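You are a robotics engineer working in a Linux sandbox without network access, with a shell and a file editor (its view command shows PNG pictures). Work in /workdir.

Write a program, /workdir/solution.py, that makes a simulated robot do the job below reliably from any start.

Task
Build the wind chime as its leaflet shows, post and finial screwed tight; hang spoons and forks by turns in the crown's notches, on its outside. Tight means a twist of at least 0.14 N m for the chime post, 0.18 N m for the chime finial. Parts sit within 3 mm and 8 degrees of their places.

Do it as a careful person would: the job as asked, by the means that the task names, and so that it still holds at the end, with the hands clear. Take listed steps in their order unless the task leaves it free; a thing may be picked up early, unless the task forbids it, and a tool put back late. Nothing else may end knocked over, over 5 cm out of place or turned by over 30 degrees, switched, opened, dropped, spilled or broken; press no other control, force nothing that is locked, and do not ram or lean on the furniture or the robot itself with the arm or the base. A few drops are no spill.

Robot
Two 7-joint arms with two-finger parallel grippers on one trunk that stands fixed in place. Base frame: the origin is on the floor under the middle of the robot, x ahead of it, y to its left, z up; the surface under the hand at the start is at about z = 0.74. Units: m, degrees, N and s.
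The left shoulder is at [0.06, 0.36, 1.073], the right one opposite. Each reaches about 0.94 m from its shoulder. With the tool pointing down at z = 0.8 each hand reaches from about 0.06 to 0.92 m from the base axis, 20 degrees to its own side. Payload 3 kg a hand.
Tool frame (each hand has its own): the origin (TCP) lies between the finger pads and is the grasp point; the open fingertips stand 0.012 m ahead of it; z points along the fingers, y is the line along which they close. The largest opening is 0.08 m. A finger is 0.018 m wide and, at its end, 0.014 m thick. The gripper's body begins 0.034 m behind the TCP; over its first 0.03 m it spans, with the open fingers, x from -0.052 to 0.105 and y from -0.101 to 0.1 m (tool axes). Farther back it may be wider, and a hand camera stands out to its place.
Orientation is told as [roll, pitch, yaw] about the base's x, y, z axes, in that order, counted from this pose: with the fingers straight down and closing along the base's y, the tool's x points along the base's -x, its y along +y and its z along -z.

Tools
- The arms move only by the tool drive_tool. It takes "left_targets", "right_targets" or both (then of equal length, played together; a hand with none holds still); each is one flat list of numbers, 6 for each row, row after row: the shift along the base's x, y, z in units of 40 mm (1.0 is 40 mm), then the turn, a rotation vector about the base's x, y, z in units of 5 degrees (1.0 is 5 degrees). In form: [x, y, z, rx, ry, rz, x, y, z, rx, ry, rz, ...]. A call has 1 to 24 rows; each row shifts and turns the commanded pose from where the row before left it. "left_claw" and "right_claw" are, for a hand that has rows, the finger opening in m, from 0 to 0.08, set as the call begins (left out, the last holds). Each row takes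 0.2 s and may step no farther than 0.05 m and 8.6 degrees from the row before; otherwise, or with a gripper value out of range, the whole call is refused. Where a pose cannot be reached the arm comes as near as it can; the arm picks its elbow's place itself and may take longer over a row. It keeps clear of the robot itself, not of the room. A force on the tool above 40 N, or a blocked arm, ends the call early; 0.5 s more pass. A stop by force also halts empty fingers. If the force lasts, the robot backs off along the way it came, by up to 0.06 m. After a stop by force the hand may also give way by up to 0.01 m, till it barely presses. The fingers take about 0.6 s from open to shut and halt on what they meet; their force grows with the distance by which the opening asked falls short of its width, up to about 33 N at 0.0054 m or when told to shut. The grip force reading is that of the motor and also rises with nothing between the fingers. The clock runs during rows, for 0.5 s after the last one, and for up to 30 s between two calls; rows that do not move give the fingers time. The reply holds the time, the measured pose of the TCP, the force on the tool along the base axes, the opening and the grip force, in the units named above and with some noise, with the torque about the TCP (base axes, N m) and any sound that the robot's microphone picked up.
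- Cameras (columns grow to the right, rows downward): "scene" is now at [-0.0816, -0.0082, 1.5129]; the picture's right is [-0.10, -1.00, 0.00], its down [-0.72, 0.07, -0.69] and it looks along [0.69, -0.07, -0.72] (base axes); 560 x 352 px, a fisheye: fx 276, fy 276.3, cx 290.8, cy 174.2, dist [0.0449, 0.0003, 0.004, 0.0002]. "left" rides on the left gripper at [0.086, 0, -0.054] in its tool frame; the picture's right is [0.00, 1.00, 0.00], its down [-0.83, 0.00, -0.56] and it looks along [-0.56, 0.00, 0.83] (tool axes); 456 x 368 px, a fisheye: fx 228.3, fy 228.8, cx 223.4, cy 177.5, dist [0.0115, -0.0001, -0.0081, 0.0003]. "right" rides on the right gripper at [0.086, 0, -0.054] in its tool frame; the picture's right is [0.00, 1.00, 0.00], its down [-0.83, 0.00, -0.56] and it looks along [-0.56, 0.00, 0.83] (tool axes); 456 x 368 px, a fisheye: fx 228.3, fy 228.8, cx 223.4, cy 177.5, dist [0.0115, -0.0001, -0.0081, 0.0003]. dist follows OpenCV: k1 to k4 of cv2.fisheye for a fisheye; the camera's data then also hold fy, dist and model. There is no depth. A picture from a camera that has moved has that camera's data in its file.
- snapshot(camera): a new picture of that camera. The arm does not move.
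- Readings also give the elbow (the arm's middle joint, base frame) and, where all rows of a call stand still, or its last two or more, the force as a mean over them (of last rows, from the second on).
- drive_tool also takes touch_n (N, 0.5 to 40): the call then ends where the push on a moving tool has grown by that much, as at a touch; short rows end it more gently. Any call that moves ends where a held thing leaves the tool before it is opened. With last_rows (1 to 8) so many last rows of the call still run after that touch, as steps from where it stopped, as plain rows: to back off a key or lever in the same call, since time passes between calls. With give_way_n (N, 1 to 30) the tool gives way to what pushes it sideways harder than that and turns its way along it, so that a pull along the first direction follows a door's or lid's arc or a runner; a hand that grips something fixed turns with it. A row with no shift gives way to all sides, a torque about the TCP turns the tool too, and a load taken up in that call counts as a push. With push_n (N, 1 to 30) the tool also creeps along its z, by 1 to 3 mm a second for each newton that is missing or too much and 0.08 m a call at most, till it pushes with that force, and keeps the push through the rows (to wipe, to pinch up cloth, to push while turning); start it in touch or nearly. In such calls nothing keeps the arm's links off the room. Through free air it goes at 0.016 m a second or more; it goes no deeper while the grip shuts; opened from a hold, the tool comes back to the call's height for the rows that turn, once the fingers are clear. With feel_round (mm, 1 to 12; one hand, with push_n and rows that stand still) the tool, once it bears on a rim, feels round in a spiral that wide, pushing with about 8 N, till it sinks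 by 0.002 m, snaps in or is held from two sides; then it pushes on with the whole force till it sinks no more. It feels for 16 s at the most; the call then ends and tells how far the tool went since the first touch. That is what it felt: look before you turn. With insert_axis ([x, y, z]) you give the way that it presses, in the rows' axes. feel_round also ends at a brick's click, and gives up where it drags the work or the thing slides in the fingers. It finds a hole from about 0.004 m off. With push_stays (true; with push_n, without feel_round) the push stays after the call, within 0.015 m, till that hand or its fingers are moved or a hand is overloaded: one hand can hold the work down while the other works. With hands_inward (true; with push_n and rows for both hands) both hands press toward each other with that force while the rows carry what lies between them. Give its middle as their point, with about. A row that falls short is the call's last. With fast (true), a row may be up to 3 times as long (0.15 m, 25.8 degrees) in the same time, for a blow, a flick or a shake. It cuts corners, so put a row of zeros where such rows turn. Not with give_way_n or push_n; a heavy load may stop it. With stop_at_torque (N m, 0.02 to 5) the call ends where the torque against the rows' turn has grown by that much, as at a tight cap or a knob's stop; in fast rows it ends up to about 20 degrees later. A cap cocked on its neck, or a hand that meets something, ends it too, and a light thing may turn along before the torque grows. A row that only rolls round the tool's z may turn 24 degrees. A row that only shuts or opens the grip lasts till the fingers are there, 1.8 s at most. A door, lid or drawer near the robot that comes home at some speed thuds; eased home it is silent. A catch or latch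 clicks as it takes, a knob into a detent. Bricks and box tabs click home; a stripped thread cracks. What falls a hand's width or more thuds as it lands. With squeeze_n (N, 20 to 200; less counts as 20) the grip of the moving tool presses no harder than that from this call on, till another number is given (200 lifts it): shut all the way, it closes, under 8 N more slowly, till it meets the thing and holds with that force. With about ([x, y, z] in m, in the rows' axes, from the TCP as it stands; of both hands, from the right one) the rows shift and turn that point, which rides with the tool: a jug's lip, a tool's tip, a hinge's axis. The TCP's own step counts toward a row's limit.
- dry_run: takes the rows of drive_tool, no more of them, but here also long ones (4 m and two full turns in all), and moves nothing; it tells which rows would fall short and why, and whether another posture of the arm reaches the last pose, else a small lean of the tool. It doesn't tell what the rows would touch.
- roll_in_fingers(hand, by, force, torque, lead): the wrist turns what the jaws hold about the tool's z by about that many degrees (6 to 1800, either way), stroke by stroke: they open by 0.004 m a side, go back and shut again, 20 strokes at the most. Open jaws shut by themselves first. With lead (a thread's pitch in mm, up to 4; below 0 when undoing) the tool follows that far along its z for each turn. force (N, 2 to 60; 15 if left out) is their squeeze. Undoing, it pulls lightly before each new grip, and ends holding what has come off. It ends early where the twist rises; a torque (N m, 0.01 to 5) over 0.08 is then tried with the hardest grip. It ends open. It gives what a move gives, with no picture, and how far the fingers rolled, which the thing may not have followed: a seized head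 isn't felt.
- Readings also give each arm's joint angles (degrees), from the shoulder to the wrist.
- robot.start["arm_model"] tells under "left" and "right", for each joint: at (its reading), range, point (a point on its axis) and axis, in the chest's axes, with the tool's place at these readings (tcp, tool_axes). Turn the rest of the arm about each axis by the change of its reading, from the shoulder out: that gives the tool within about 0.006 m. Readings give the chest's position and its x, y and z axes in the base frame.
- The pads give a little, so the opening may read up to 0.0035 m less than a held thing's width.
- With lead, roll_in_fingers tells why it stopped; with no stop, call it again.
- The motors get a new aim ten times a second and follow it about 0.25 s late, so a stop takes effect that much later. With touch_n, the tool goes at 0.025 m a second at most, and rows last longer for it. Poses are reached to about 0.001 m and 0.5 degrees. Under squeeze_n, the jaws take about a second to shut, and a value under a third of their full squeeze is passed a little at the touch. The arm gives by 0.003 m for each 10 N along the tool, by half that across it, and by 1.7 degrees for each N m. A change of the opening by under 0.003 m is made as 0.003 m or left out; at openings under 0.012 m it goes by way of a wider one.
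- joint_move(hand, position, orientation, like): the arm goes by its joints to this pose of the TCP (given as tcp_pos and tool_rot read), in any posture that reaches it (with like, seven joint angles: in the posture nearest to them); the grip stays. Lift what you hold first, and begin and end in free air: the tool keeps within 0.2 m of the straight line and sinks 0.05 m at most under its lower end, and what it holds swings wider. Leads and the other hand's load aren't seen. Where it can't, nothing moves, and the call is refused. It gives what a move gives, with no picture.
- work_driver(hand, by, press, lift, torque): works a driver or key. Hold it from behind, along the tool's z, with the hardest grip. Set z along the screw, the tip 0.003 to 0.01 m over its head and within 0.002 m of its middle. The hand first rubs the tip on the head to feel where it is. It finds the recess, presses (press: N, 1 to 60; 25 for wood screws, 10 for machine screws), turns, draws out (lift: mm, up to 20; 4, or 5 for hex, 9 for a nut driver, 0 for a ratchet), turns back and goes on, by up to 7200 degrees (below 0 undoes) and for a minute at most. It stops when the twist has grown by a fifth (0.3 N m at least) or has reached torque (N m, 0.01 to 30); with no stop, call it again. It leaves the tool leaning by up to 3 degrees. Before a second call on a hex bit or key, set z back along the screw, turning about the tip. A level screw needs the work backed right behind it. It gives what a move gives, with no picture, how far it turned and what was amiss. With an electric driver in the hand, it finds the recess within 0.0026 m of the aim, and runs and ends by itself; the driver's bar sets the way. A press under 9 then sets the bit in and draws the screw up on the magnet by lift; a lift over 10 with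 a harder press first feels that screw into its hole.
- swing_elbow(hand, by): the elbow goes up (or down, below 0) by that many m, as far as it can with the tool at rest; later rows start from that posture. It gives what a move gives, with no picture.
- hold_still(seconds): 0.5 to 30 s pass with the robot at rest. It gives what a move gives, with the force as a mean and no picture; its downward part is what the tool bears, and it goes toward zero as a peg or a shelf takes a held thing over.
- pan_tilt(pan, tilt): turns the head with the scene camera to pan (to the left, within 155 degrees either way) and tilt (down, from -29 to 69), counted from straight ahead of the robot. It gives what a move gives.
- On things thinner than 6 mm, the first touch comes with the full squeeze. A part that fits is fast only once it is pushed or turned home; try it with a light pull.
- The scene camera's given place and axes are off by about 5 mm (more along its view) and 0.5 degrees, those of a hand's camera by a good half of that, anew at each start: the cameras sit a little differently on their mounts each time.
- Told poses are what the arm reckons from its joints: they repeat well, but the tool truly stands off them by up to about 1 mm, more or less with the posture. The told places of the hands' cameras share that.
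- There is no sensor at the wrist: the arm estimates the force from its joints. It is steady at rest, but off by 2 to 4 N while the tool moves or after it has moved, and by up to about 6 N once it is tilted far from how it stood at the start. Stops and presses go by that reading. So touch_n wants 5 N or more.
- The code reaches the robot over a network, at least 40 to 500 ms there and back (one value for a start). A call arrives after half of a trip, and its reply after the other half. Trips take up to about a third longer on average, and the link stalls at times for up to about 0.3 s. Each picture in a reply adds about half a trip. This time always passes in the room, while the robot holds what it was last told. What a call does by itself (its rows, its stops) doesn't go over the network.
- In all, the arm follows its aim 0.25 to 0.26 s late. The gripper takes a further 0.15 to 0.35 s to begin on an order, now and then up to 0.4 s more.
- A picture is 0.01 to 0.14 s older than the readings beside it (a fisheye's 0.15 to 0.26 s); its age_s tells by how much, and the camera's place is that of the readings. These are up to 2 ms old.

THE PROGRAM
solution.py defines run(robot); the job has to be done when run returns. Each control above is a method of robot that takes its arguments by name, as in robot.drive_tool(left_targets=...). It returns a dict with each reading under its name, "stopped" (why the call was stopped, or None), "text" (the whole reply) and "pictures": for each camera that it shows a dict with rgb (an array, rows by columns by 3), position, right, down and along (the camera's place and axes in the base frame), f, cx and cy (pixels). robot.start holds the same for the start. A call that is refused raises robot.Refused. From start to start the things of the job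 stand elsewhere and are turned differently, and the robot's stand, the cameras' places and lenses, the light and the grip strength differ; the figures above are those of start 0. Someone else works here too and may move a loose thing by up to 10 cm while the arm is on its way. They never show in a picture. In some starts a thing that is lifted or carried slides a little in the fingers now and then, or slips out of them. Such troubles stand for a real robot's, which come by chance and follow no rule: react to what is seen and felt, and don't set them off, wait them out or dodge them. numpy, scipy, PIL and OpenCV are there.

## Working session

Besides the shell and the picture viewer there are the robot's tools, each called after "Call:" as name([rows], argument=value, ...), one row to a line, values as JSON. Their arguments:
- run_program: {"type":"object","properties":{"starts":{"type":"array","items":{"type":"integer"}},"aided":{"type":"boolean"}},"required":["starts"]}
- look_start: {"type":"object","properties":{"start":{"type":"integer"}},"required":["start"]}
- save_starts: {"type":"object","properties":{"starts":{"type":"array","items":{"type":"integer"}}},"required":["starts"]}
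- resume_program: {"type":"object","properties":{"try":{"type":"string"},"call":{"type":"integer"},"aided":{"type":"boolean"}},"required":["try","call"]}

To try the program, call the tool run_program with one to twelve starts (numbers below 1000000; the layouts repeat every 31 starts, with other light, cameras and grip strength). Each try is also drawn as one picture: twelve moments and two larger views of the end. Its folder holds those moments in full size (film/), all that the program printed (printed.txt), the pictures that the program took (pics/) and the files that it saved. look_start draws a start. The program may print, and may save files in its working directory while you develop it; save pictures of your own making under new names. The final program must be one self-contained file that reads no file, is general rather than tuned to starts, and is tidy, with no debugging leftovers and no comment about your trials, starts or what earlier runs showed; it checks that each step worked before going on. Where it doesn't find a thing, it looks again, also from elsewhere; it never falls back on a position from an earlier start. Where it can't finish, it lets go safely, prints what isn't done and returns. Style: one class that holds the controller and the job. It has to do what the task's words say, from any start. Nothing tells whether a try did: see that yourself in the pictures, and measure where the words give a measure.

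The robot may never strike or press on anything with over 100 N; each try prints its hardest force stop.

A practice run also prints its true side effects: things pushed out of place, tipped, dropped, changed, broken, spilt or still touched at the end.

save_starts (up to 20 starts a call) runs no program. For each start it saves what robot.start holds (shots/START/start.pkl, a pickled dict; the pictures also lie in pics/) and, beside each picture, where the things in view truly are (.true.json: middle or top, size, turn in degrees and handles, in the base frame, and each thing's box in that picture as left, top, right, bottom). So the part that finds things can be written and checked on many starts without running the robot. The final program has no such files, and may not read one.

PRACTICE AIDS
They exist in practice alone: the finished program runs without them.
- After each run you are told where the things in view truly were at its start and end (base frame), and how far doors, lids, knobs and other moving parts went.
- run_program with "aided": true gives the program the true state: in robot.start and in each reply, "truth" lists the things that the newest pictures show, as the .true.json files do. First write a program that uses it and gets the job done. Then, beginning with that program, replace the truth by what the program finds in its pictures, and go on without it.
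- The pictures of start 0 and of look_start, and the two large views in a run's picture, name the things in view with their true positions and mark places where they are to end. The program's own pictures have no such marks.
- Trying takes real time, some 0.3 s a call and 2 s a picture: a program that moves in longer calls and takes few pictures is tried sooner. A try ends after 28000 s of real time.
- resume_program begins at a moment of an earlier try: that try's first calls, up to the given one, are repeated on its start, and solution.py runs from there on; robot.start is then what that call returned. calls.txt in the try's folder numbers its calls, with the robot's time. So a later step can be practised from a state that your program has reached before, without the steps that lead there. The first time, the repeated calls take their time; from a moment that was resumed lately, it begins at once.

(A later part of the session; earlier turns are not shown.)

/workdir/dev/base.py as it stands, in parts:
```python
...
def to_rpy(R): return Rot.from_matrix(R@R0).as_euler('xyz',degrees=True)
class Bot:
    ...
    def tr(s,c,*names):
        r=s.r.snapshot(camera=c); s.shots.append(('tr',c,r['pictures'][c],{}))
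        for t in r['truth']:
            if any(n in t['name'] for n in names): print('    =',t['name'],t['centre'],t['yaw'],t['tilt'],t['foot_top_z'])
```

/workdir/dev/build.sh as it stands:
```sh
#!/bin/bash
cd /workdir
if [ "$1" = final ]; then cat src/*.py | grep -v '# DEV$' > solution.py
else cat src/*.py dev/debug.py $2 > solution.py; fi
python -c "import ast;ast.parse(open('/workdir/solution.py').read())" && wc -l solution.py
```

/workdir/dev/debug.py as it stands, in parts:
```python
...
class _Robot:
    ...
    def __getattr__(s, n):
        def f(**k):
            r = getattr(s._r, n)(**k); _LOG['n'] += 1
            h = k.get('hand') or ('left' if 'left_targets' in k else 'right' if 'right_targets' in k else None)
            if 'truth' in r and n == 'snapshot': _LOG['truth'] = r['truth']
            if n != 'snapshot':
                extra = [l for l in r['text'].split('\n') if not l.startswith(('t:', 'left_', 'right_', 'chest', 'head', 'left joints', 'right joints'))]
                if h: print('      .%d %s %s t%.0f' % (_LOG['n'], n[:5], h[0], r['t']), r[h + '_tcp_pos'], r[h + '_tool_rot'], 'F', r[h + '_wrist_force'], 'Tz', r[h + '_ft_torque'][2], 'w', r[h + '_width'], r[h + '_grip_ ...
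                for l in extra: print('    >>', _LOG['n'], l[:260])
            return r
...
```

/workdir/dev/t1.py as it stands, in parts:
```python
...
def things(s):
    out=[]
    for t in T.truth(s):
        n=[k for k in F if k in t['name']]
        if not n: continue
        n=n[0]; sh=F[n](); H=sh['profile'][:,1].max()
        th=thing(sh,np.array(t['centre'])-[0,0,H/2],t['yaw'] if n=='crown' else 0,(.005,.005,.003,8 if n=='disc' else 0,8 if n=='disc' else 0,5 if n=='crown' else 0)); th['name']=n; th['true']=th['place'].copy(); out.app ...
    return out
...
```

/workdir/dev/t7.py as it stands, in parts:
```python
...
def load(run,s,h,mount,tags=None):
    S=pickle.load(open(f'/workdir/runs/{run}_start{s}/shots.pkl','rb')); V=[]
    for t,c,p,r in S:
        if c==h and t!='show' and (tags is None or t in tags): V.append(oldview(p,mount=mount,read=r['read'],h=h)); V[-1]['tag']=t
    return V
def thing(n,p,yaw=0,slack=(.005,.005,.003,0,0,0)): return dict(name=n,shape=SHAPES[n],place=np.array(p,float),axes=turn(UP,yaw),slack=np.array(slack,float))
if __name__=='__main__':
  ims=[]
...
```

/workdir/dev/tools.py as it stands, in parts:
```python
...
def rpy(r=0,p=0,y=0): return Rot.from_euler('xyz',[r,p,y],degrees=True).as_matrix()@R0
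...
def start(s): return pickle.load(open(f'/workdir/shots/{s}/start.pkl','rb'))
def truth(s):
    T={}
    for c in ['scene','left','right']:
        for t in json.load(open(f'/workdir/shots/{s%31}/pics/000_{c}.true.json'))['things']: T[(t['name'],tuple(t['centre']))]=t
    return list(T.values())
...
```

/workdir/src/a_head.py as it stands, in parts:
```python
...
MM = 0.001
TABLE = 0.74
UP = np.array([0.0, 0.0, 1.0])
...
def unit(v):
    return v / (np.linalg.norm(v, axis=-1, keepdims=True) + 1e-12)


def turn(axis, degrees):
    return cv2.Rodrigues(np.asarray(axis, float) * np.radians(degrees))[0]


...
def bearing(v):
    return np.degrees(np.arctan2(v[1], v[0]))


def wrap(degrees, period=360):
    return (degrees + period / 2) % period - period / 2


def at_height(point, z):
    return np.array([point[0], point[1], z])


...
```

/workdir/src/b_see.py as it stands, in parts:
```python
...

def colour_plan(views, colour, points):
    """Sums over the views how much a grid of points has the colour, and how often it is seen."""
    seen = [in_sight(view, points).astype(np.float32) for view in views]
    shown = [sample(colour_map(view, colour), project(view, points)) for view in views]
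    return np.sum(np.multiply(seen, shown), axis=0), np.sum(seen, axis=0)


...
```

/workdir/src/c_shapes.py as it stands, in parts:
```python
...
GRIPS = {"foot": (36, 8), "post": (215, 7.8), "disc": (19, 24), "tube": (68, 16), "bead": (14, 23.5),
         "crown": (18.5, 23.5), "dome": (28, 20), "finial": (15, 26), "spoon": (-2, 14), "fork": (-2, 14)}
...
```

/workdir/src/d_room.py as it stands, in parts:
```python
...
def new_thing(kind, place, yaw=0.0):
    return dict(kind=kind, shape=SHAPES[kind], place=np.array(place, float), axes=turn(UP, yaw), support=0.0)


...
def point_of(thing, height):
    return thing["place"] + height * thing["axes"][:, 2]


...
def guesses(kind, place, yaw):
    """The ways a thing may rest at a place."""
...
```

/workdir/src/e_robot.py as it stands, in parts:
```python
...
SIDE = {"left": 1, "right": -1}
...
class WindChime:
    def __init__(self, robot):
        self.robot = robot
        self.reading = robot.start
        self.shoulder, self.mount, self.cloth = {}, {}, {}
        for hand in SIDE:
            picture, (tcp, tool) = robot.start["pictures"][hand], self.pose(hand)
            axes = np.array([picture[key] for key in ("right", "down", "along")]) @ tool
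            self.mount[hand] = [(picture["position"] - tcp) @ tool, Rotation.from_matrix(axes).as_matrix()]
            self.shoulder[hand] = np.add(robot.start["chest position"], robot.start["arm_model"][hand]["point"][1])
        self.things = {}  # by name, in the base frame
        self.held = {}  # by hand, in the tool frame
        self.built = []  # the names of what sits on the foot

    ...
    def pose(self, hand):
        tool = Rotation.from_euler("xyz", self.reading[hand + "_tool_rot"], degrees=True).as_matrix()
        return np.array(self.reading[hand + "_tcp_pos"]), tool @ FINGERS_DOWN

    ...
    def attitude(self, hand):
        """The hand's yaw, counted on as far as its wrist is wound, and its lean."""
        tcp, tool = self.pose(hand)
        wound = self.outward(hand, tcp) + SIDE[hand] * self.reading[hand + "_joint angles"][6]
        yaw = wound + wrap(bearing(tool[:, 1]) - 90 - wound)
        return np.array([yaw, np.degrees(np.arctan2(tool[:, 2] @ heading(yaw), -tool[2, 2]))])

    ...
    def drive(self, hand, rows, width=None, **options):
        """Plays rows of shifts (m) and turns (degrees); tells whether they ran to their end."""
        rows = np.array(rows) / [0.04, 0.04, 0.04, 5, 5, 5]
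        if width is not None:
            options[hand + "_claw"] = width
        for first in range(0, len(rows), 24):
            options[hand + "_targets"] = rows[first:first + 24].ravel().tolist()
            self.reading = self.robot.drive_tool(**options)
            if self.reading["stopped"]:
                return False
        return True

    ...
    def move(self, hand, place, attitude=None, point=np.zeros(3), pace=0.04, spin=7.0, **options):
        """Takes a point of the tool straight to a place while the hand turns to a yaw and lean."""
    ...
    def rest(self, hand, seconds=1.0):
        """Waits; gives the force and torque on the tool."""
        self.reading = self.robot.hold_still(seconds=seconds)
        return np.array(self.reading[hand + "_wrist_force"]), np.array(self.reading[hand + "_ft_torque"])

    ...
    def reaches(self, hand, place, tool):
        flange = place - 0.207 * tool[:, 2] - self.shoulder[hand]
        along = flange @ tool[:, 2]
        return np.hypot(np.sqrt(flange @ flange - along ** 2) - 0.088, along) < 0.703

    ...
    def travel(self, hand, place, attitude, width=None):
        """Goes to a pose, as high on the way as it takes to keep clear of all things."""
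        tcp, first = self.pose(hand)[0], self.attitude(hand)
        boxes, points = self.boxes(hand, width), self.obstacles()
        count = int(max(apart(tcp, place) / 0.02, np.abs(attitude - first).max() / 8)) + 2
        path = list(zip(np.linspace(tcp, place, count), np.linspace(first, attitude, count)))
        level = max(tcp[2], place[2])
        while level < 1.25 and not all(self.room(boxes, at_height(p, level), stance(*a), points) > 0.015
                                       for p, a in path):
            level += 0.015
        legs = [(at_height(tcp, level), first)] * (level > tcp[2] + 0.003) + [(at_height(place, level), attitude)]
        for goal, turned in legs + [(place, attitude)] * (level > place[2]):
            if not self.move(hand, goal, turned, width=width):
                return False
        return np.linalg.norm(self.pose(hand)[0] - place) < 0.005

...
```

```bash
cd /workdir && python - <<'E'
s=open('src/e_robot.py').read()
old=s[s.index("        legs = [(at_height(tcp, level), first)]"):s.index("        return np.linalg.norm(self.pose(hand)[0] - place) < 0.005")]
new='''        for goal, turned in ((at_height(tcp, level), first), (at_height(place, level), attitude), (place, attitude)):
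            due = np.linalg.norm(goal - self.pose(hand)[0]) > 0.003 or np.abs(turned - self.attitude(hand)).max() > 1
            if due and not self.move(hand, goal, turned, width=width):
                return False
'''
s=s.replace(old,new)
open('src/e_robot.py','w').write(s)
E
cat > dev/mock.py <<'E'
"""kinematic mock: perfect vision, checks planning and syntax. usage: mock.py [-v] starts..."""
from v import *
import io,contextlib,traceback,time
FIN={}
try: FIN=pickle.load(open('/workdir/dev/finials.pkl','rb'))
except Exception: pass
def world(s):
    tr=T.truth(s); g=lambda n:[t for t in tr if n in t['name']]; W={}
    base=lambda t:[*t['centre'][:2],t['foot_top_z'][0]]
    cr=np.array(base(g('crown')[0])); by=g('crown')[0]['yaw']+90; R=turn(UP,by)
    W['board']=new_thing('board',at_height(cr+R@[-0.075,0.04,0],TABLE),by)
    W['crown']=new_thing('crown',cr,by); W['tube']=new_thing('tube',cr+R@[-0.025,0.125,0]); W['post']=new_thing('post',cr+R@[0.045,0.125,0])
    W['foot']=new_thing('foot',base(g('foot')[0]))
    for n,d in(('disc',[-0.16,0.105,0]),('dome',[-0.13,-0.025,0])): W[n]=new_thing(n,base(g(n)[0]) if g(n) else cr+d)
    B=[base(t) for t in g('bead')]+[cr+[-0.085,0.125,0],cr+[-0.135,0.05,0]]
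    W['bead 1'],W['bead 2']=new_thing('bead',B[0]),new_thing('bead',B[1])
    W['finial']=dict(new_thing('finial',[0,0,0]),**FIN[s%31]) if s%31 in FIN else guesses('finial',cr+[-0.2,-0.05,0],0)[1+s%8]
    f=g('fork'); y=wrap(f[0]['yaw']+90,180); c=np.mean([t['centre'] for t in f],0)
    W['rack']=new_thing('rack',at_height(c+turn(UP,y)@[-0.044,0.0135,0],TABLE),y)
    return W,(0.57 if cr[0]>0.82 else 0.52)
class Mock:
    class Refused(Exception): pass
    def __init__(m,s):
        m.start=T.start(s); m.W,m.edge=world(s); m.t=0; m.calls=0; m.bad=[]
        m.p={h:np.array(m.start[h+'_tcp_pos']) for h in SIDE}; m.R={h:T.rpy(*m.start[h+'_tool_rot']) for h in SIDE}; m.yaw={h:0. for h in SIDE}; m.w={h:0.08 for h in SIDE}
    def reply(m):
        m.calls+=1; r=dict(stopped=None,text='',t=m.t)
        for h in SIDE:
            q=SIDE[h]*(m.yaw[h]-bearing(m.p[h]-[0.06,0.36*SIDE[h],0]))
            if not -225<q<135: m.bad.append(('wrist',h,int(q)))
            r.update({h+'_tcp_pos':m.p[h].round(4).tolist(),h+'_tool_rot':T.to_rpy(m.R[h]).round(1).tolist(),h+'_width':m.w[h],h+'_joint angles':[0]*6+[q],h+'_wrist_force':[0,0,0],h+'_ft_torque':[0,0,0.2*(m.w[h]<0.027)],h+'_grip_force':30})
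        return r
    def drive_tool(m,**k):
        for h in SIDE:
            if h+'_targets' not in k: continue
            rows=np.reshape(k[h+'_targets'],(-1,6)); assert len(rows)<=24
            for r in rows:
                assert np.linalg.norm(r[:3])*.04<=.05 and np.linalg.norm(r[3:])*5<=8.6,r
                m.p[h]=m.p[h]+r[:3]*.04; m.R[h]=turn(r[3:],5)@m.R[h]; m.yaw[h]+=wrap(bearing(m.R[h][:,1])-90-m.yaw[h]); m.t+=.2
            if not m.c.reaches(h,m.p[h]-0.012*unit(m.p[h]-m.c.shoulder[h]),m.R[h]): m.bad.append(('reach',h,m.p[h].round(2).tolist()))
            m.t+=0.8; w=k.get(h+'_claw')
            if w is not None:
                assert 0<=w<=0.08
                if w<m.w[h] and w<0.005:
                    c=[(np.linalg.norm(point_of(t,z*MM)-m.p[h]),ww*MM) for t in m.c.things.values() if t['kind'] in GRIPS for z,ww in [GRIPS[t['kind']]]+[(31,24.5)]*(t['kind']=='post')]
                    w=min(c)[1] if min(c)[0]<0.02 else 0
                m.w[h]=w
        return m.reply()
    def snapshot(m,camera): m.t+=.5; return dict(pictures={camera:dict(m.start['pictures'][camera],rgb=np.zeros((8,8,3),np.uint8))})
    def hold_still(m,seconds): m.t+=seconds; return m.reply()
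    def roll_in_fingers(m,hand,by,**k): m.t+=abs(by)/18; m.w[hand]=0.034; return dict(m.reply(),text='stopped: the twist rose')
import v as _v
G=_v.__dict__
def trial(s,script=None):
    m=Mock(s); c=WindChime(m); m.c=c
    G['fit']=lambda views,things,reaches=0,mount=None:[t.update(support=0.7) for t in things]
    G['colour_plan']=lambda views,col,g:((g[...,0]>m.edge)*1.,np.ones(g.shape[:2]))
    def identify(views,name,*a,**k):
        if name not in c.things: c.things[name]=m.W[name]
        return True
    c.identify=identify
    try: (script or WindChime.run)(c)
    except Exception: print('FAIL',traceback.format_exc()[-700:])
    return m
if __name__=='__main__':
    A=sys.argv[1:]; verbose='-v' in A; keys=[a[2:] for a in A if a.startswith('-k')]
    for s in [int(a) for a in A if a[0]!='-'] or range(31):
        o=io.StringIO(); t0=time.time()
        with contextlib.redirect_stdout(o): m=trial(s)
        o=o.getvalue()
        print(s,'t%.0f n%d cpu%.0f'%(m.t,m.calls,time.time()-t0),*[l for l in o.split('\n') if any(l.strip().startswith(k) for k in keys+['Not done'])],m.bad[:3] or '',o if verbose else o[o.find('FAIL'):] if 'FAIL' in o else '')
E
cd dev && python mock.py -kspot 2>&1 | cut -c1-330 | head -70
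```

```text
Traceback (most recent call last):
  File "/workdir/dev/mock.py", line 2, in <module>
    from v import *
  File "/workdir/dev/v.py", line 4, in <module>
    for f in sorted(glob.glob('/workdir/src/[a-z]_*.py')): exec(compile(open(f).read(),f,'exec'))
                                                                ~~~~~~~^^^^^^^^^^^^^^^^^^^^^^^^^
  File "/workdir/src/f_job.py", line 4
    def in_hand(self, hand):
IndentationError: unexpected indent
```

```bash
cd /workdir/dev && sed -i "s|^for f in sorted(glob.glob('/workdir/src.*|_src=''.join(open(f).read() for f in sorted(glob.glob('/workdir/src/*.py'))); open('/workdir/tmp/all.py','w').write(_src); exec(compile(_src,'/workdir/tmp/all.py','exec'))|" v.py && timeout 550 python mock.py -kspot 2>&1 | cut -c1-230 | head -70
```

```text
0 t510 n179 cpu2 spot [ 0.608 -0.08   0.74 ] [0.036 0.108 0.072 0.085 0.031 0.05 ]  
1 t511 n179 cpu2 spot [ 0.608 -0.032  0.74 ] [0.036 0.108 0.101 0.061 0.03  0.057]  
2 t513 n179 cpu2 spot [0.644 0.    0.74 ] [0.012 0.036 0.089 0.014 0.012 0.033] [('reach', 'right', [0.77, -0.03, 1.05])] 
3 t513 n180 cpu2 spot [ 0.604 -0.14   0.74 ] [0.028 0.084 0.036 0.113 0.05  0.023]  
4 t513 n179 cpu1 spot [ 0.652 -0.036  0.74 ] [0.028 0.084 0.063 0.025 0.031 0.027]  
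5 t509 n179 cpu2 spot [ 0.644 -0.004  0.74 ] [0.012 0.036 0.087 0.016 0.013 0.022]  
6 t509 n179 cpu2 spot [ 0.656 -0.08   0.74 ] [0.036 0.108 0.034 0.042 0.032 0.045]  
7 t450 n154 cpu2 spot [ 0.604 -0.028  0.74 ] [0.028 0.084 0.107 0.063 0.02  0.046]  FAIL "/workdir/tmp/all.py", line 995, in run
    self.stack_part(name)
    ~~~~~~~~~~~~~~~^^^^^^
  File "/workdir/tmp/all.py", line 961, in stack_part
    yaw = self.take_part(name, POST_TOP)
  File "/workdir/tmp/all.py", line 913, in take_part
    self.grasp("left", name, lambda place, opening: self.best_attitude(
    ~~~~~~~~~~^^^^^^^^^^^^^^^^^^^^^^^^^^^^^^^^^^^^^^^^^^^^^^^^^^^^^^^^^
        "left", [place], opening, self.all_round("left", place, leans), [name]))
        ^^^^^^^^^^^^^^^^^^^^^^^^^^^^^^^^^^^^^^^^^^^^^^^^^^^^^^^^^^^^^^^^^^^^^^^^
  File "/workdir/tmp/all.py", line 792, in grasp
    raise RuntimeError(f"the {name} could not be grasped")
RuntimeError: the bead 2 could not be grasped


8 t513 n179 cpu2 spot [0.608 0.016 0.74 ] [0.036 0.108 0.128 0.035 0.065 0.034]  
9 t513 n180 cpu2 spot [ 0.644 -0.028  0.74 ] [0.028 0.084 0.074 0.028 0.031 0.028]  
10 t510 n179 cpu2 spot [ 0.648 -0.124  0.74 ] [0.02  0.06  0.013 0.066 0.055 0.029]  
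11 t280 n87 cpu2 spot [ 0.672 -0.076  0.74 ] [0.028 0.084 0.024 0.026 0.022 0.041]  FAIL e "/workdir/tmp/all.py", line 995, in run
    self.stack_part(name)
    ~~~~~~~~~~~~~~~^^^^^^
  File "/workdir/tmp/all.py", line 961, in stack_part
    yaw = self.take_part(name, POST_TOP)
  File "/workdir/tmp/all.py", line 913, in take_part
    self.grasp("left", name, lambda place, opening: self.best_attitude(
    ~~~~~~~~~~^^^^^^^^^^^^^^^^^^^^^^^^^^^^^^^^^^^^^^^^^^^^^^^^^^^^^^^^^
        "left", [place], opening, self.all_round("left", place, leans), [name]))
        ^^^^^^^^^^^^^^^^^^^^^^^^^^^^^^^^^^^^^^^^^^^^^^^^^^^^^^^^^^^^^^^^^^^^^^^^
  File "/workdir/tmp/all.py", line 792, in grasp
    raise RuntimeError(f"the {name} could not be grasped")
RuntimeError: the disc could not be grasped


12 t460 n155 cpu2 spot [0.6   0.052 0.74 ] [0.02  0.06  0.153 0.021 0.021 0.028]  FAIL "/workdir/tmp/all.py", line 995, in run
    self.stack_part(name)
    ~~~~~~~~~~~~~~~^^^^^^
  File "/workdir/tmp/all.py", line 961, in stack_part
    yaw = self.take_part(name, POST_TOP)
  File "/workdir/tmp/all.py", line 913, in take_part
    self.grasp("left", name, lambda place, opening: self.best_attitude(
    ~~~~~~~~~~^^^^^^^^^^^^^^^^^^^^^^^^^^^^^^^^^^^^^^^^^^^^^^^^^^^^^^^^^
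        "left", [place], opening, self.all_round("left", place, leans), [name]))
        ^^^^^^^^^^^^^^^^^^^^^^^^^^^^^^^^^^^^^^^^^^^^^^^^^^^^^^^^^^^^^^^^^^^^^^^^
  File "/workdir/tmp/all.py", line 792, in grasp
    raise RuntimeError(f"the {name} could not be grasped")
RuntimeError: the bead 2 could not be grasped


13 t514 n180 cpu1 spot [0.6   0.064 0.74 ] [0.02  0.06  0.159 0.014 0.015 0.042]  
14 t512 n179 cpu2 spot [ 0.648 -0.016  0.74 ] [0.02  0.06  0.077 0.019 0.02  0.038]  
15 t511 n180 cpu2 spot [0.628 0.012 0.74 ] [0.028 0.084 0.109 0.021 0.028 0.02 ]  
16 t512 n179 cpu2 spot [ 0.608 -0.032  0.74 ] [0.036 0.108 0.101 0.061 0.029 0.053]  
17 t510 n179 cpu2 spot [ 0.612 -0.084  0.74 ] [0.044 0.132 0.066 0.083 0.061 0.038]  
18 t522 n182 cpu1 spot [0.6   0.056 0.74 ] [0.02  0.06  0.155 0.018 0.039 0.019]  
19 t511 n179 cpu2 spot [ 0.652 -0.044  0.74 ] [0.028 0.084 0.058 0.029 0.049 0.028] [('reach', 'left', [0.82, 0.26, 1.09])] 
20 t285 n89 cpu1 spot [ 0.656 -0.02   0.74 ] [0.012 0.036 0.068 0.014 0.013 0.029]  FAIL e "/workdir/tmp/all.py", line 995, in run
    self.stack_part(name)
    ~~~~~~~~~~~~~~~^^^^^^
  File "/workdir/tmp/all.py", line 961, in stack_part
    yaw = self.take_part(name, POST_TOP)
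  File "/workdir/tmp/all.py", line 913, in take_part
    self.grasp("left", name, lambda place, opening: self.best_attitude(
    ~~~~~~~~~~^^^^^^^^^^^^^^^^^^^^^^^^^^^^^^^^^^^^^^^^^^^^^^^^^^^^^^^^^
```

```bash
cd /workdir && dev/build.sh dev
```

```text
1056 solution.py
```

Call:
run_program(starts=[7,0], aided=true)

```text
start 7: the program ran to its end; ended at 727 s after 404 calls; force stops 0; side effects: none; picture: runs/017_start7/film.png
truly, at the start (base frame, m): chime foot middle [0.757, -0.097, 0.757], turned 97.0 degrees; clapper disc middle [0.635, 0.278, 0.756], turned 57.0 degrees; copper tube middle [0.775, 0.265, 0.783], turned -90.0 degrees; chime bead middle [0.718, 0.265, 0.758], turned -90.0 degrees; copper crown middle [0.8, 0.14, 0.757], turned -90.0 degrees; chime bead middle [0.564, 0.18, 0.75], turned 32.0 degrees; chime dome middle [0.67, 0.115, 0.761], turned -90.0 degrees; chime spoon middle [0.667, -0.238, 0.831], turned -83.0 degrees; chime fork middle [0.75, -0.255, 0.831], turned -83.0 degrees; chime spoon middle [0.674, -0.291, 0.831], turned -83.0 degrees; chime fork middle [0.757, -0.309, 0.831], turned -83.0 degrees; chime spoon middle [0.68, -0.345, 0.831], turned -83.0 degrees; chime fork middle [0.763, -0.363, 0.831], turned -83.0 degrees; chime spoon middle [0.687, -0.398, 0.831], turned -83.0 degrees; chime fork middle [0.77, -0.416, 0.831], turned -83.0 degrees; chime post middle [0.845, 0.265, 0.864], turned -90.0 degrees
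truly, at the end (base frame, m): chime foot middle [0.605, -0.088, 0.757], turned 89.0 degrees; clapper disc middle [0.605, -0.087, 0.82], turned 116.0 degrees; copper tube middle [0.605, -0.088, 0.863], turned -92.0 degrees; chime bead middle [0.605, -0.087, 0.908], turned -49.0 degrees; copper crown middle [0.605, -0.088, 0.927], turned -107.0 degrees; chime bead middle [0.564, 0.18, 0.75], turned 32.0 degrees; chime dome middle [0.67, 0.115, 0.761], turned -90.0 degrees; chime spoon middle [0.667, -0.238, 0.831], turned -83.0 degrees; chime fork middle [0.75, -0.255, 0.831], turned -83.0 degrees; chime spoon middle [0.674, -0.291, 0.831], turned -83.0 degrees; chime fork middle [0.757, -0.309, 0.831], turned -83.0 degrees; chime spoon middle [0.68, -0.345, 0.831], turned -83.0 degrees; chime fork middle [0.763, -0.363, 0.831], turned -83.0 degrees; chime spoon middle [0.687, -0.398, 0.831], turned -83.0 degrees; chime fork middle [0.77, -0.416, 0.831], turned -83.0 degrees; chime post middle [0.605, -0.088, 0.878], turned -120.0 degrees
.7862] [0.0, -7.8, -179.7] F [0.6, -0.1, -0.6] Tz -0.02 w 0.04 0.1 q7 -192.2
      view 97
  close bead 2 [0.5661 0.1811 0.7424] [0. 0. 1.] 0.39
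   #391 search left bead 2
      .392 drive l t708 [0.5656, 0.1809, 0.97] [0.0, -7.8, -179.7] F [0.1, -0.2, -0.1] Tz 0.17 w 0.04 0.1 q7 -178.7
      .393 drive l t714 [0.4899, 0.1431, 0.9704] [0.0, -0.1, -19.5] F [-0.2, 0.2, -0.5] Tz 0.21 w 0.04 0.1 q7 -32.3
      view 98
      .395 drive l t716 [0.529, 0.2575, 0.9701] [0.0, 0.0, -19.6] F [0.9, -0.5, 1.4] Tz -0.08 w 0.04 0.0 q7 -44.9
      view 99
   cand bead 2 [0.563 0.181 0.74 ] 0.87 0.64
   #396 search left bead 2
      .397 drive l t718 [0.4879, 0.1424, 0.9702] [0.1, -0.1, -19.6] F [-0.2, -0.7, 0.4] Tz 0.08 w 0.04 0.1 q7 -32.0
      view 100
      .399 drive l t721 [0.5296, 0.2563, 0.9701] [-0.1, 0.0, -19.7] F [1.8, -0.3, 0.7] Tz 0.22 w 0.04 0.0 q7 -45.1
      view 101
   cand bead 2 [0.562 0.179 0.74 ] 0.87 0.66
   #400 search left bead 2
      .401 drive l t724 [0.4889, 0.1422, 0.9703] [-0.1, 0.0, -19.7] F [0.5, -0.6, -1.0] Tz 0.17 w 0.04 0.0 q7 -32.3
      view 102
      .403 drive l t726 [0.5288, 0.2561, 0.9701] [0.0, 0.1, -19.8] F [0.7, -0.9, 0.4] Tz 0.02 w 0.04 0.2 q7 -44.9
      view 103
   cand bead 2 [0.562 0.179 0.74 ] 0.87 0.64
Traceback (most recent call last):
  File "solution.py", line 1052, in run
    try: _script(c)
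         ~~~~~~~^^^
  File "solution.py", line 1056, in _script
    def _script(c): c.run()
                    ~~~~~^^
  File "solution.py", line 995, in run
    self.stack_part(name)
    ~~~~~~~~~~~~~~~^^^^^^
  File "solution.py", line 1032, in f
    try: return old(self, *a, **k)
                ~~~^^^^^^^^^^^^^^^
  File "solution.py", line 961, in stack_part
    yaw = self.take_part(name, POST_TOP)
  File "solution.py", line 1032, in f
    try: return old(self, *a, **k)
                ~~~^^^^^^^^^^^^^^^
  File "solution.py", line 913, in take_part
    self.grasp("left", name, lambda place, opening: self.best_attitude(
    ~~~~~~~~~~^^^^^^^^^^^^^^^^^^^^^^^^^^^^^^^^^^^^^^^^^^^^^^^^^^^^^^^^^
  File "solution.py", line 1032, in f
    try: return old(self, *a, **k)
                ~~~^^^^^^^^^^^^^^^
  File "solution.py", line 792, in grasp
    raise RuntimeError(f"the {name} could not be grasped")
RuntimeError: the bead 2 could not be grasped

END calls 404 t 725.9 cpu 11

start 0: the program ran to its end; ended at 594 s after 412 calls; force stops 0; side effects: none; picture: runs/017_start0/film.png
truly, at the start (base frame, m): chime foot middle [0.718, -0.135, 0.757], turned 70.0 degrees; clapper disc middle [0.64, 0.195, 0.756], turned -90.0 degrees; copper tube middle [0.775, 0.215, 0.783], turned -90.0 degrees; chime bead middle [0.646, 0.282, 0.75], turned -10.0 degrees; copper crown middle [0.8, 0.09, 0.757], turned -90.0 degrees; chime bead middle [0.667, 0.327, 0.75], turned 177.0 degrees; chime dome middle [0.67, 0.065, 0.761], turned -90.0 degrees; chime spoon middle [0.702, -0.295, 0.831], turned -85.0 degrees; chime fork middle [0.784, -0.316, 0.831], turned -85.0 degrees; chime spoon middle [0.707, -0.349, 0.831], turned -85.0 degrees; chime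 fork middle [0.789, -0.37, 0.831], turned -85.0 degrees; chime spoon middle [0.711, -0.403, 0.831], turned -85.0 degrees; chime fork middle [0.794, -0.424, 0.831], turned -85.0 degrees; chime spoon middle [0.716, -0.457, 0.831], turned -85.0 degrees; chime fork middle [0.798, -0.478, 0.831], turned -85.0 degrees; chime post middle [0.845, 0.215, 0.864], turned -90.0 degrees
truly, at the end (base frame, m): chime foot middle [0.605, -0.081, 0.757], turned 62.0 degrees; clapper disc middle [0.605, -0.081, 0.82], turned -108.0 degrees; copper tube middle [0.606, -0.082, 0.863], turned -106.0 degrees; chime bead middle [0.605, -0.081, 0.946], turned 39.0 degrees; copper crown middle [0.605, -0.082, 0.927], turned -107.0 degrees; chime bead middle [0.605, -0.082, 0.908], turned 98.0 degrees; chime dome middle [0.605, -0.082, 0.969], turned -43.0 degrees; chime spoon middle [0.702, -0.295, 0.831], turned -85.0 degrees; chime fork middle [0.784, -0.316, 0.831], turned -85.0 degrees; chime spoon middle [0.707, -0.349, 0.831], turned -85.0 degrees; chime fork middle [0.789, -0.37, 0.831], turned -85.0 degrees; chime spoon middle [0.711, -0.403, 0.831], turned -85.0 degrees; chime fork middle [0.794, -0.424, 0.831], turned -85.0 degrees; chime spoon middle [0.716, -0.457, 0.831], turned -85.0 degrees; chime fork middle [0.798, -0.478, 0.831], turned -85.0 degrees; chime post middle [0.605, -0.081, 0.878], turned -120.0 degrees
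5
      .393 drive l t570 [0.6695, 0.0646, 0.8083] [-0.1, 0.0, -86.0] F [-1.5, 0.2, 0.9] Tz -0.1 w 0.0192 32.5 q7 -83.5
  #393 check_held
      view 88
  held [ 0.71  0.1  28.2 ] [ 0.29  0.13 28.4 ] [-0.006 -0.004 -1.   ] [-0.004  0.    -1.   ] 0.6
 #394 sight_tip (-39.01,0.2167) 0.255 0.039
      .395 drive l t572 [0.6703, 0.0654, 1.0495] [-0.1, 0.0, -85.9] F [-2.3, 0.7, 0.0] Tz -0.09 w 0.0192 33.1 q7 -76.3
      .396 drive l t574 [0.6382, -0.04, 1.0489] [0.0, 0.1, -39.5] F [-2.6, 0.5, -1.2] Tz -0.12 w 0.0192 33.6 q7 -23.5
      view 89
      .398 drive l t576 [0.5694, -0.1233, 1.0497] [0.0, -0.2, -38.9] F [-1.4, 1.6, 1.3] Tz -0.04 w 0.0192 33.1 q7 -14.2
      view 90
  tip [ 0.6043 -0.0822  0.7615] 0.64
 #399 check_held
      view 91
  held [ 0.29  0.13 28.4 ] [ 0.15  0.15 28.62] [-0.004  0.    -1.   ] [-0.005 -0.001 -1.   ] 0.59
 #400 thread [0.6043, -0.0822, 0.9945] (-39.01,0.2757) 0.007
      .401 drive l t578 [0.6052, -0.0821, 1.0425] [0.1, -0.2, -38.9] F [-2.1, 0.4, -0.9] Tz -0.11 w 0.0192 33.4 q7 -18.6
      .402 drive l t579 [0.6039, -0.0821, 1.0267] [0.0, -0.2, -38.9] F [-2.1, 0.8, 2.0] Tz 0.08 w 0.0192 32.8 q7 -18.9
      .403 drive l t580 [0.6044, -0.0831, 1.0257] [0.0, -0.2, -38.9] F [-2.3, 0.3, 2.1] Tz 0.0 w 0.0192 32.8 q7 -18.9
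      .404 drive l t581 [0.6044, -0.0817, 1.0265] [-0.1, -0.9, -38.9] F [-2.9, 0.3, 2.0] Tz 0.02 w 0.0192 33.2 q7 -19.2
      .405 drive l t582 [0.6045, -0.082, 1.0262] [0.1, -0.2, -39.4] F [-2.8, 1.1, 2.0] Tz -0.03 w 0.0192 33.1 q7 -19.4
      .406 drive l t585 [0.6044, -0.0822, 1.0158] [0.1, -0.2, -39.4] F [-1.6, 1.1, 1.5] Tz -0.05 w 0.0192 33.1 q7 -19.6
  peck 0 0 7.3 [-1.6, 1.1, 1.5] False
      .407 drive l t586 [0.6046, -0.0823, 1.0128] [0.1, -0.2, -39.4] F [-1.7, 1.4, 2.1] Tz -0.08 w 0.0192 32.4 q7 -19.5
    >> 407 stopped in row 4 (left hand): the force on the tool changed by as much as was asked; the commanded pose now lies on the row's line, as far along as the tool got
 #407 release left
      .408 drive l t588 [0.6046, -0.0823, 1.0128] [0.1, -0.2, -39.4] F [-1.7, 1.3, 2.1] Tz -0.08 w 0.0333 0.0 q7 -19.5
      .409 drive l t589 [0.6046, -0.0824, 1.024] [0.1, -0.2, -39.4] F [-2.6, -0.6, 1.4] Tz -0.14 w 0.0333 0.1 q7 -19.1
      view 92
#410 park left
      .411 drive l t590 [0.6042, -0.0828, 1.0505] [0.1, -0.2, -39.4] F [-2.0, 0.7, -0.1] Tz -0.08 w 0.0333 0.0 q7 -18.1
      .412 drive l t594 [0.4192, 0.4499, 1.05] [-0.1, 0.3, 0.1] F [-3.1, 1.1, 0.7] Tz -0.03 w 0.0333 0.1 q7 -34.3
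END calls 412 t 593.9 cpu 9
```

```bash
cd /workdir && grep -vE '^\s+\.[0-9]+ |view [0-9]|cand|check_held|release|take_part|grasp |park|sight_tip| thread' runs/017_start7/printed.txt | cut -c1-170 | head -90
```

```text
#0 survey
 #17 calibrate left (foot,crown,disc,dome,tube)
mount left [ 81.09   1.6  -49.42] [0.74, 0.68, 0.64, 0.63, 0.66]
 #33 calibrate right (foot,rack)
mount right [ 84.04  -0.81 -49.81] [0.69, 0.49]
#35 place_foot
 #35 building_spot
spot [ 0.596 -0.032  0.74 ] [0.02  0.06  0.111 0.072 0.02  0.044]
  #35 close_in right foot (30.72,0) 0.024
  close foot [ 0.7547 -0.0977  0.7378] [0. 0. 1.] 0.64
  close foot [ 0.7546 -0.0978  0.7377] [0. 0. 1.] 0.62
  close foot [ 0.7546 -0.0979  0.7378] [0. 0. 1.] 0.58
    >> 48 stopped in row 12 (right hand): the held thing left the tool; the commanded pose is now the measured one
 #51 search right foot
  #56 close_in right foot (24.66,0) 0.024
  close foot [ 0.6967 -0.0677  0.7376] [0. 0. 1.] 0.71
  close foot [ 0.6967 -0.0677  0.7377] [0. 0. 1.] 0.65
  close foot [ 0.6966 -0.0678  0.7379] [0. 0. 1.] 0.59
    >> 69 stopped in row 10 (right hand): the held thing left the tool; the commanded pose is now the measured one
 #72 search right foot
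  #77 close_in right foot (27.97,0) 0.024
  close foot [ 0.6503 -0.0467  0.7377] [0. 0. 1.] 0.73
  close foot [ 0.6503 -0.0469  0.7377] [0. 0. 1.] 0.66
  close foot [ 0.6502 -0.047   0.7378] [0. 0. 1.] 0.61
 #93 search right foot
 #107 calibrate right (foot)
mount right [ 83.93  -0.02 -50.64] [0.15]
 #118 calibrate left (foot)
mount left [ 80.3    0.99 -48.67] [0.1]
#118 fit_post
   #118 close_in left post (-7.46,8) 0.0238
  close post [0.8403 0.2583 0.7524] [-0.008 -0.01   1.   ] 0.3
   #121 search left post
   #126 close_in left post (-7.014,8) 0.0238
  close post [0.845  0.2642 0.7471] [-0.001 -0.004  1.   ] 0.67
  close post [0.8452 0.2638 0.7467] [ 0.001 -0.004  1.   ] 0.62
  close post [0.8452 0.2637 0.746 ] [ 0.005 -0.004  1.   ] 0.62
  held [ 31.49   0.68 213.07] [ 31.45  -0.32 213.26] [-0.144 -0.003 -0.99 ] [-0.153 -0.005 -0.988] 0.63
  tip [ 0.6052 -0.0295  0.739 ] 0.12
  #145 search left foot
  tip [ 0.6047 -0.088   0.7386] 0.69
  held [ 31.45  -0.32 213.26] [ 31.24  -0.74 213.39] [-0.153 -0.005 -0.988] [-0.154 -0.004 -0.988] 0.61
  peck 0 0 6.5 [-0.5, -1.2, -0.7] False
    >> 171 fingers rolled: 1110.0
    >> 171 strokes: 7
#172 tighten_post
twist (array([ 1.9,  1.3, -0.3]), array([ 0.06, -0.08,  0.62])) (array([ 2.8, -2.1, -0.4]), array([-0.05, -0.05,  0.52]))
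twist (array([3.3, 0.8, 1.8]), array([ 0.  , -0.04,  0.61])) (array([ 2.3, -2.2,  1.4]), array([ 0.13, -0.01,  0.54]))
twist (array([ 2.6, -3. , -0.8]), array([ 0.1 , -0.18,  0.63])) (array([ 2.4, -2.4, -0.7]), array([ 0.12, -0.17,  0.53]))
#210 stack_part disc
   #210 close_in left disc (-88.23,0) 0.04
  close disc [0.6341 0.2772 0.7477] [-0.004 -0.004  1.   ] 0.68
  close disc [0.634  0.2773 0.7478] [-0.005 -0.004  1.   ] 0.59
  close disc [0.6339 0.2773 0.7481] [-0.006 -0.007  1.   ] 0.57
  held [-0.62  0.09 19.04] [-1.08 -1.28 19.14] [-0.005 -0.005 -1.   ] [-0.004 -0.002 -1.   ] 0.66
  tip [ 0.6048 -0.0895  0.7599] 0.67
  held [-1.08 -1.28 19.14] [-1.21 -1.32 19.24] [-0.004 -0.002 -1.   ] [-0.004 -0.003 -1.   ] 0.61
  peck 0 0 7.0 [1.4, -2.1, -0.7] False
    >> 237 stopped in row 4 (left hand): the force on the tool changed by as much as was asked; the commanded pose now lies on the row's line, as far along as the tool go
    >> 240 left hand out of reach, approached as far as the arm can: row 1 (row 1: joint 6 at its end (1 is at the shoulder); short by 0.006 m and 0.0 degrees)
    >> 243 left hand out of reach, approached as far as the arm can: row 3 (row 3: joint 6 at its end (1 is at the shoulder); short by 0.01 m and 0.0 degrees)
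#244 stack_part tube
   #244 close_in left tube (-7.66,0) 0.032
  close tube [0.775  0.2635 0.748 ] [0. 0. 1.] 0.65
  close tube [0.7754 0.2632 0.7479] [0. 0. 1.] 0.63
  close tube [0.7755 0.2632 0.7478] [0. 0. 1.] 0.65
  held [ 0.09 -0.24 68.42] [ 0.19 -0.69 68.45] [ 0.003  0.003 -1.   ] [-0.    -0.009 -1.   ] 0.72
  tip [ 0.6048 -0.09    0.7595] 0.65
  held [ 0.19 -0.69 68.45] [ 0.02 -0.64 68.55] [-0.    -0.009 -1.   ] [-0.001 -0.01  -1.   ] 0.71
  peck 0 0 6.9 [0.4, -1.6, 0.8] False
#278 stack_part bead 1
   #278 close_in left bead 1 (-68.72,0) 0.0395
  close bead 1 [0.7145 0.2585 0.7518] [0. 0. 1.] 0.19
   #281 search left bead 1
   #286 close_in left bead 1 (-78.27,0) 0.0395
  close bead 1 [0.7175 0.263  0.7479] [0. 0. 1.] 0.66
  close bead 1 [0.7175 0.263  0.7478] [0. 0. 1.] 0.56
  close bead 1 [0.7173 0.2634 0.7484] [0. 0. 1.] 0.51
  held [-0.06  0.02 13.81] [ 0.93 -0.3  13.41] [ 0.003 -0.002 -1.   ] [-0.032 -0.038 -0.999] 0.42
  tip [ 0.6049 -0.0902  0.7609] 0.72
  held [ 0.93 -0.3  13.41] [ 2.28 -0.57 13.  ] [-0.032 -0.038 -0.999] [-0.059 -0.038 -0.998] 0.52
    >> 310 stopped in row 5 (left hand): the force on the tool changed by as much as was asked; the commanded pose now lies on the row's line, as far along as the tool go
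  peck 0 0 -2.1 [0.3, -1.5, 0.2] True
    >> 314 stopped in row 5 (left hand): the force on the tool changed by as much as was asked; the commanded pose now lies on the row's line, as far along as the tool go
  peck 0.7 0 -2.4 [0.6, -0.3, 1.4] True
    >> 320 stopped in row 6 (left hand): the force on the tool changed by as much as was asked; the commanded pose now lies on the row's line, as far along as the tool go
  peck -0.7 0 -2.0 [0.4, -1.7, 0.2] True
    >> 326 stopped in row 4 (left hand): the force on the tool changed by as much as was asked; the commanded pose now lies on the row's line, as far along as the tool go
  peck 0 0.7 -1.8 [-0.6, 0.1, 0.8] True
    >> 332 stopped in row 5 (left hand): the force on the tool changed by as much as was asked; the commanded pose now lies on the row's line, as far along as the tool go
```

```bash
cd /workdir && grep -E 'peck|twist|mount|>>|roll|tip ' runs/017_start0/printed.txt | cut -c1-150 | head -60
```

```text
mount left [ 82.59   0.18 -52.57] [0.73, 0.65, 0.61, 0.6, 0.63]
mount right [ 84.65  -2.97 -52.34] [0.71, 0.49]
mount right [ 82.21  -3.39 -56.07] [0.69]
mount left [ 81.7    0.06 -54.12] [0.65]
 #117 sight_tip (-39.06,8.733) 0.034 0
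  tip [ 0.6042 -0.0815  0.7407] 0.69
  peck 0 0 6.6 [0.7, 0.5, -0.8] False
      .137 roll_ l t240 [0.6063, -0.0831, 0.9803] [-0.1, 0.3, 120.7] F [0.0, 0.8, 0.5] Tz -0.2 w 0.0149 0.1 q7 -185.6
    >> 137 fingers rolled: 1100.0
    >> 137 strokes: 7
twist (array([-2.9, -0.7,  6.6]), array([0.18, 0.01, 0.11])) (array([-0.4, -0.4,  1.3]), array([ 0.17, -0.03, -0.08]))
 #170 sight_tip (-39.09,0.5065) 0.255 0.06
  tip [ 0.6051 -0.0817  0.7612] 0.63
  peck 0 0 6.5 [-1.6, 0.1, 0.6] False
 #201 sight_tip (-39.06,0.3486) 0.255 0.06
  tip [ 0.6037 -0.0812  0.7617] 0.61
  peck 0 0 6.9 [-2.3, 0.8, 0.7] False
 #235 sight_tip (-39.09,2.424) 0.255 0.06
  tip [ 0.6042 -0.0813  0.7623] 0.66
    >> 247 stopped in row 6 (left hand): the force on the tool changed by as much as was asked; the commanded pose now lies on the row's line, as far 
  peck 0 0 -1.9 [-0.6, -0.1, -0.2] True
    >> 253 stopped in row 5 (left hand): the force on the tool changed by as much as was asked; the commanded pose now lies on the row's line, as far 
  peck 0.7 0 -2.4 [-0.8, 1.0, 0.2] True
    >> 259 stopped in row 5 (left hand): the force on the tool changed by as much as was asked; the commanded pose now lies on the row's line, as far 
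  peck -0.7 0 -2.2 [-1.2, 0.4, 1.2] True
    >> 265 stopped in row 6 (left hand): the force on the tool changed by as much as was asked; the commanded pose now lies on the row's line, as far 
  peck 0 0.7 -1.9 [-0.8, 1.1, 1.1] True
    >> 271 stopped in row 6 (left hand): the force on the tool changed by as much as was asked; the commanded pose now lies on the row's line, as far 
  peck 0 -0.7 -2.2 [-2.5, 1.3, 0.8] True
    >> 277 stopped in row 5 (left hand): the force on the tool changed by as much as was asked; the commanded pose now lies on the row's line, as far 
  peck 1.4 0 -2.2 [-2.3, 0.8, 0.6] True
  peck -1.4 0 6.3 [-1.0, 2.1, 1.1] False
    >> 284 stopped in row 4 (left hand): the force on the tool changed by as much as was asked; the commanded pose now lies on the row's line, as far 
 #301 sight_tip (-39.07,8.694) 0.255 0.06
  tip [ 0.6044 -0.0819  0.7628] 0.47
  peck 0 0 6.6 [-2.7, 1.1, -0.1] False
    >> 314 stopped in row 4 (left hand): the force on the tool changed by as much as was asked; the commanded pose now lies on the row's line, as far 
 #331 sight_tip (-39.1,-1.197) 0.255 0.059
  tip [ 0.6049 -0.0808  0.7629] 0.61
    >> 340 stopped in row 5 (left hand): the force on the tool changed by as much as was asked; the commanded pose now lies on the row's line, as far 
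  peck 0 0 -2.5 [-1.5, -1.0, -0.3] True
    >> 346 stopped in row 5 (left hand): the force on the tool changed by as much as was asked; the commanded pose now lies on the row's line, as far 
  peck 0.7 0 -2.4 [-1.6, -1.1, 0.9] True
    >> 352 stopped in row 5 (left hand): the force on the tool changed by as much as was asked; the commanded pose now lies on the row's line, as far 
  peck -0.7 0 -2.2 [-1.4, 0.8, 1.5] True
    >> 358 stopped in row 5 (left hand): the force on the tool changed by as much as was asked; the commanded pose now lies on the row's line, as far 
  peck 0 0.7 -2.2 [-0.3, 1.2, 2.6] True
    >> 364 stopped in row 5 (left hand): the force on the tool changed by as much as was asked; the commanded pose now lies on the row's line, as far 
  peck 0 -0.7 -2.3 [-0.9, 0.7, 1.9] True
    >> 370 stopped in row 5 (left hand): the force on the tool changed by as much as was asked; the commanded pose now lies on the row's line, as far 
  peck 1.4 0 -2.2 [-1.7, 0.3, 0.6] True
  peck -1.4 0 7.4 [-2.0, 1.9, 0.2] False
 #394 sight_tip (-39.01,0.2167) 0.255 0.039
  tip [ 0.6043 -0.0822  0.7615] 0.64
  peck 0 0 7.3 [-1.6, 1.1, 1.5] False
    >> 407 stopped in row 4 (left hand): the force on the tool changed by as much as was asked; the commanded pose now lies on the row's line, as far 
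```

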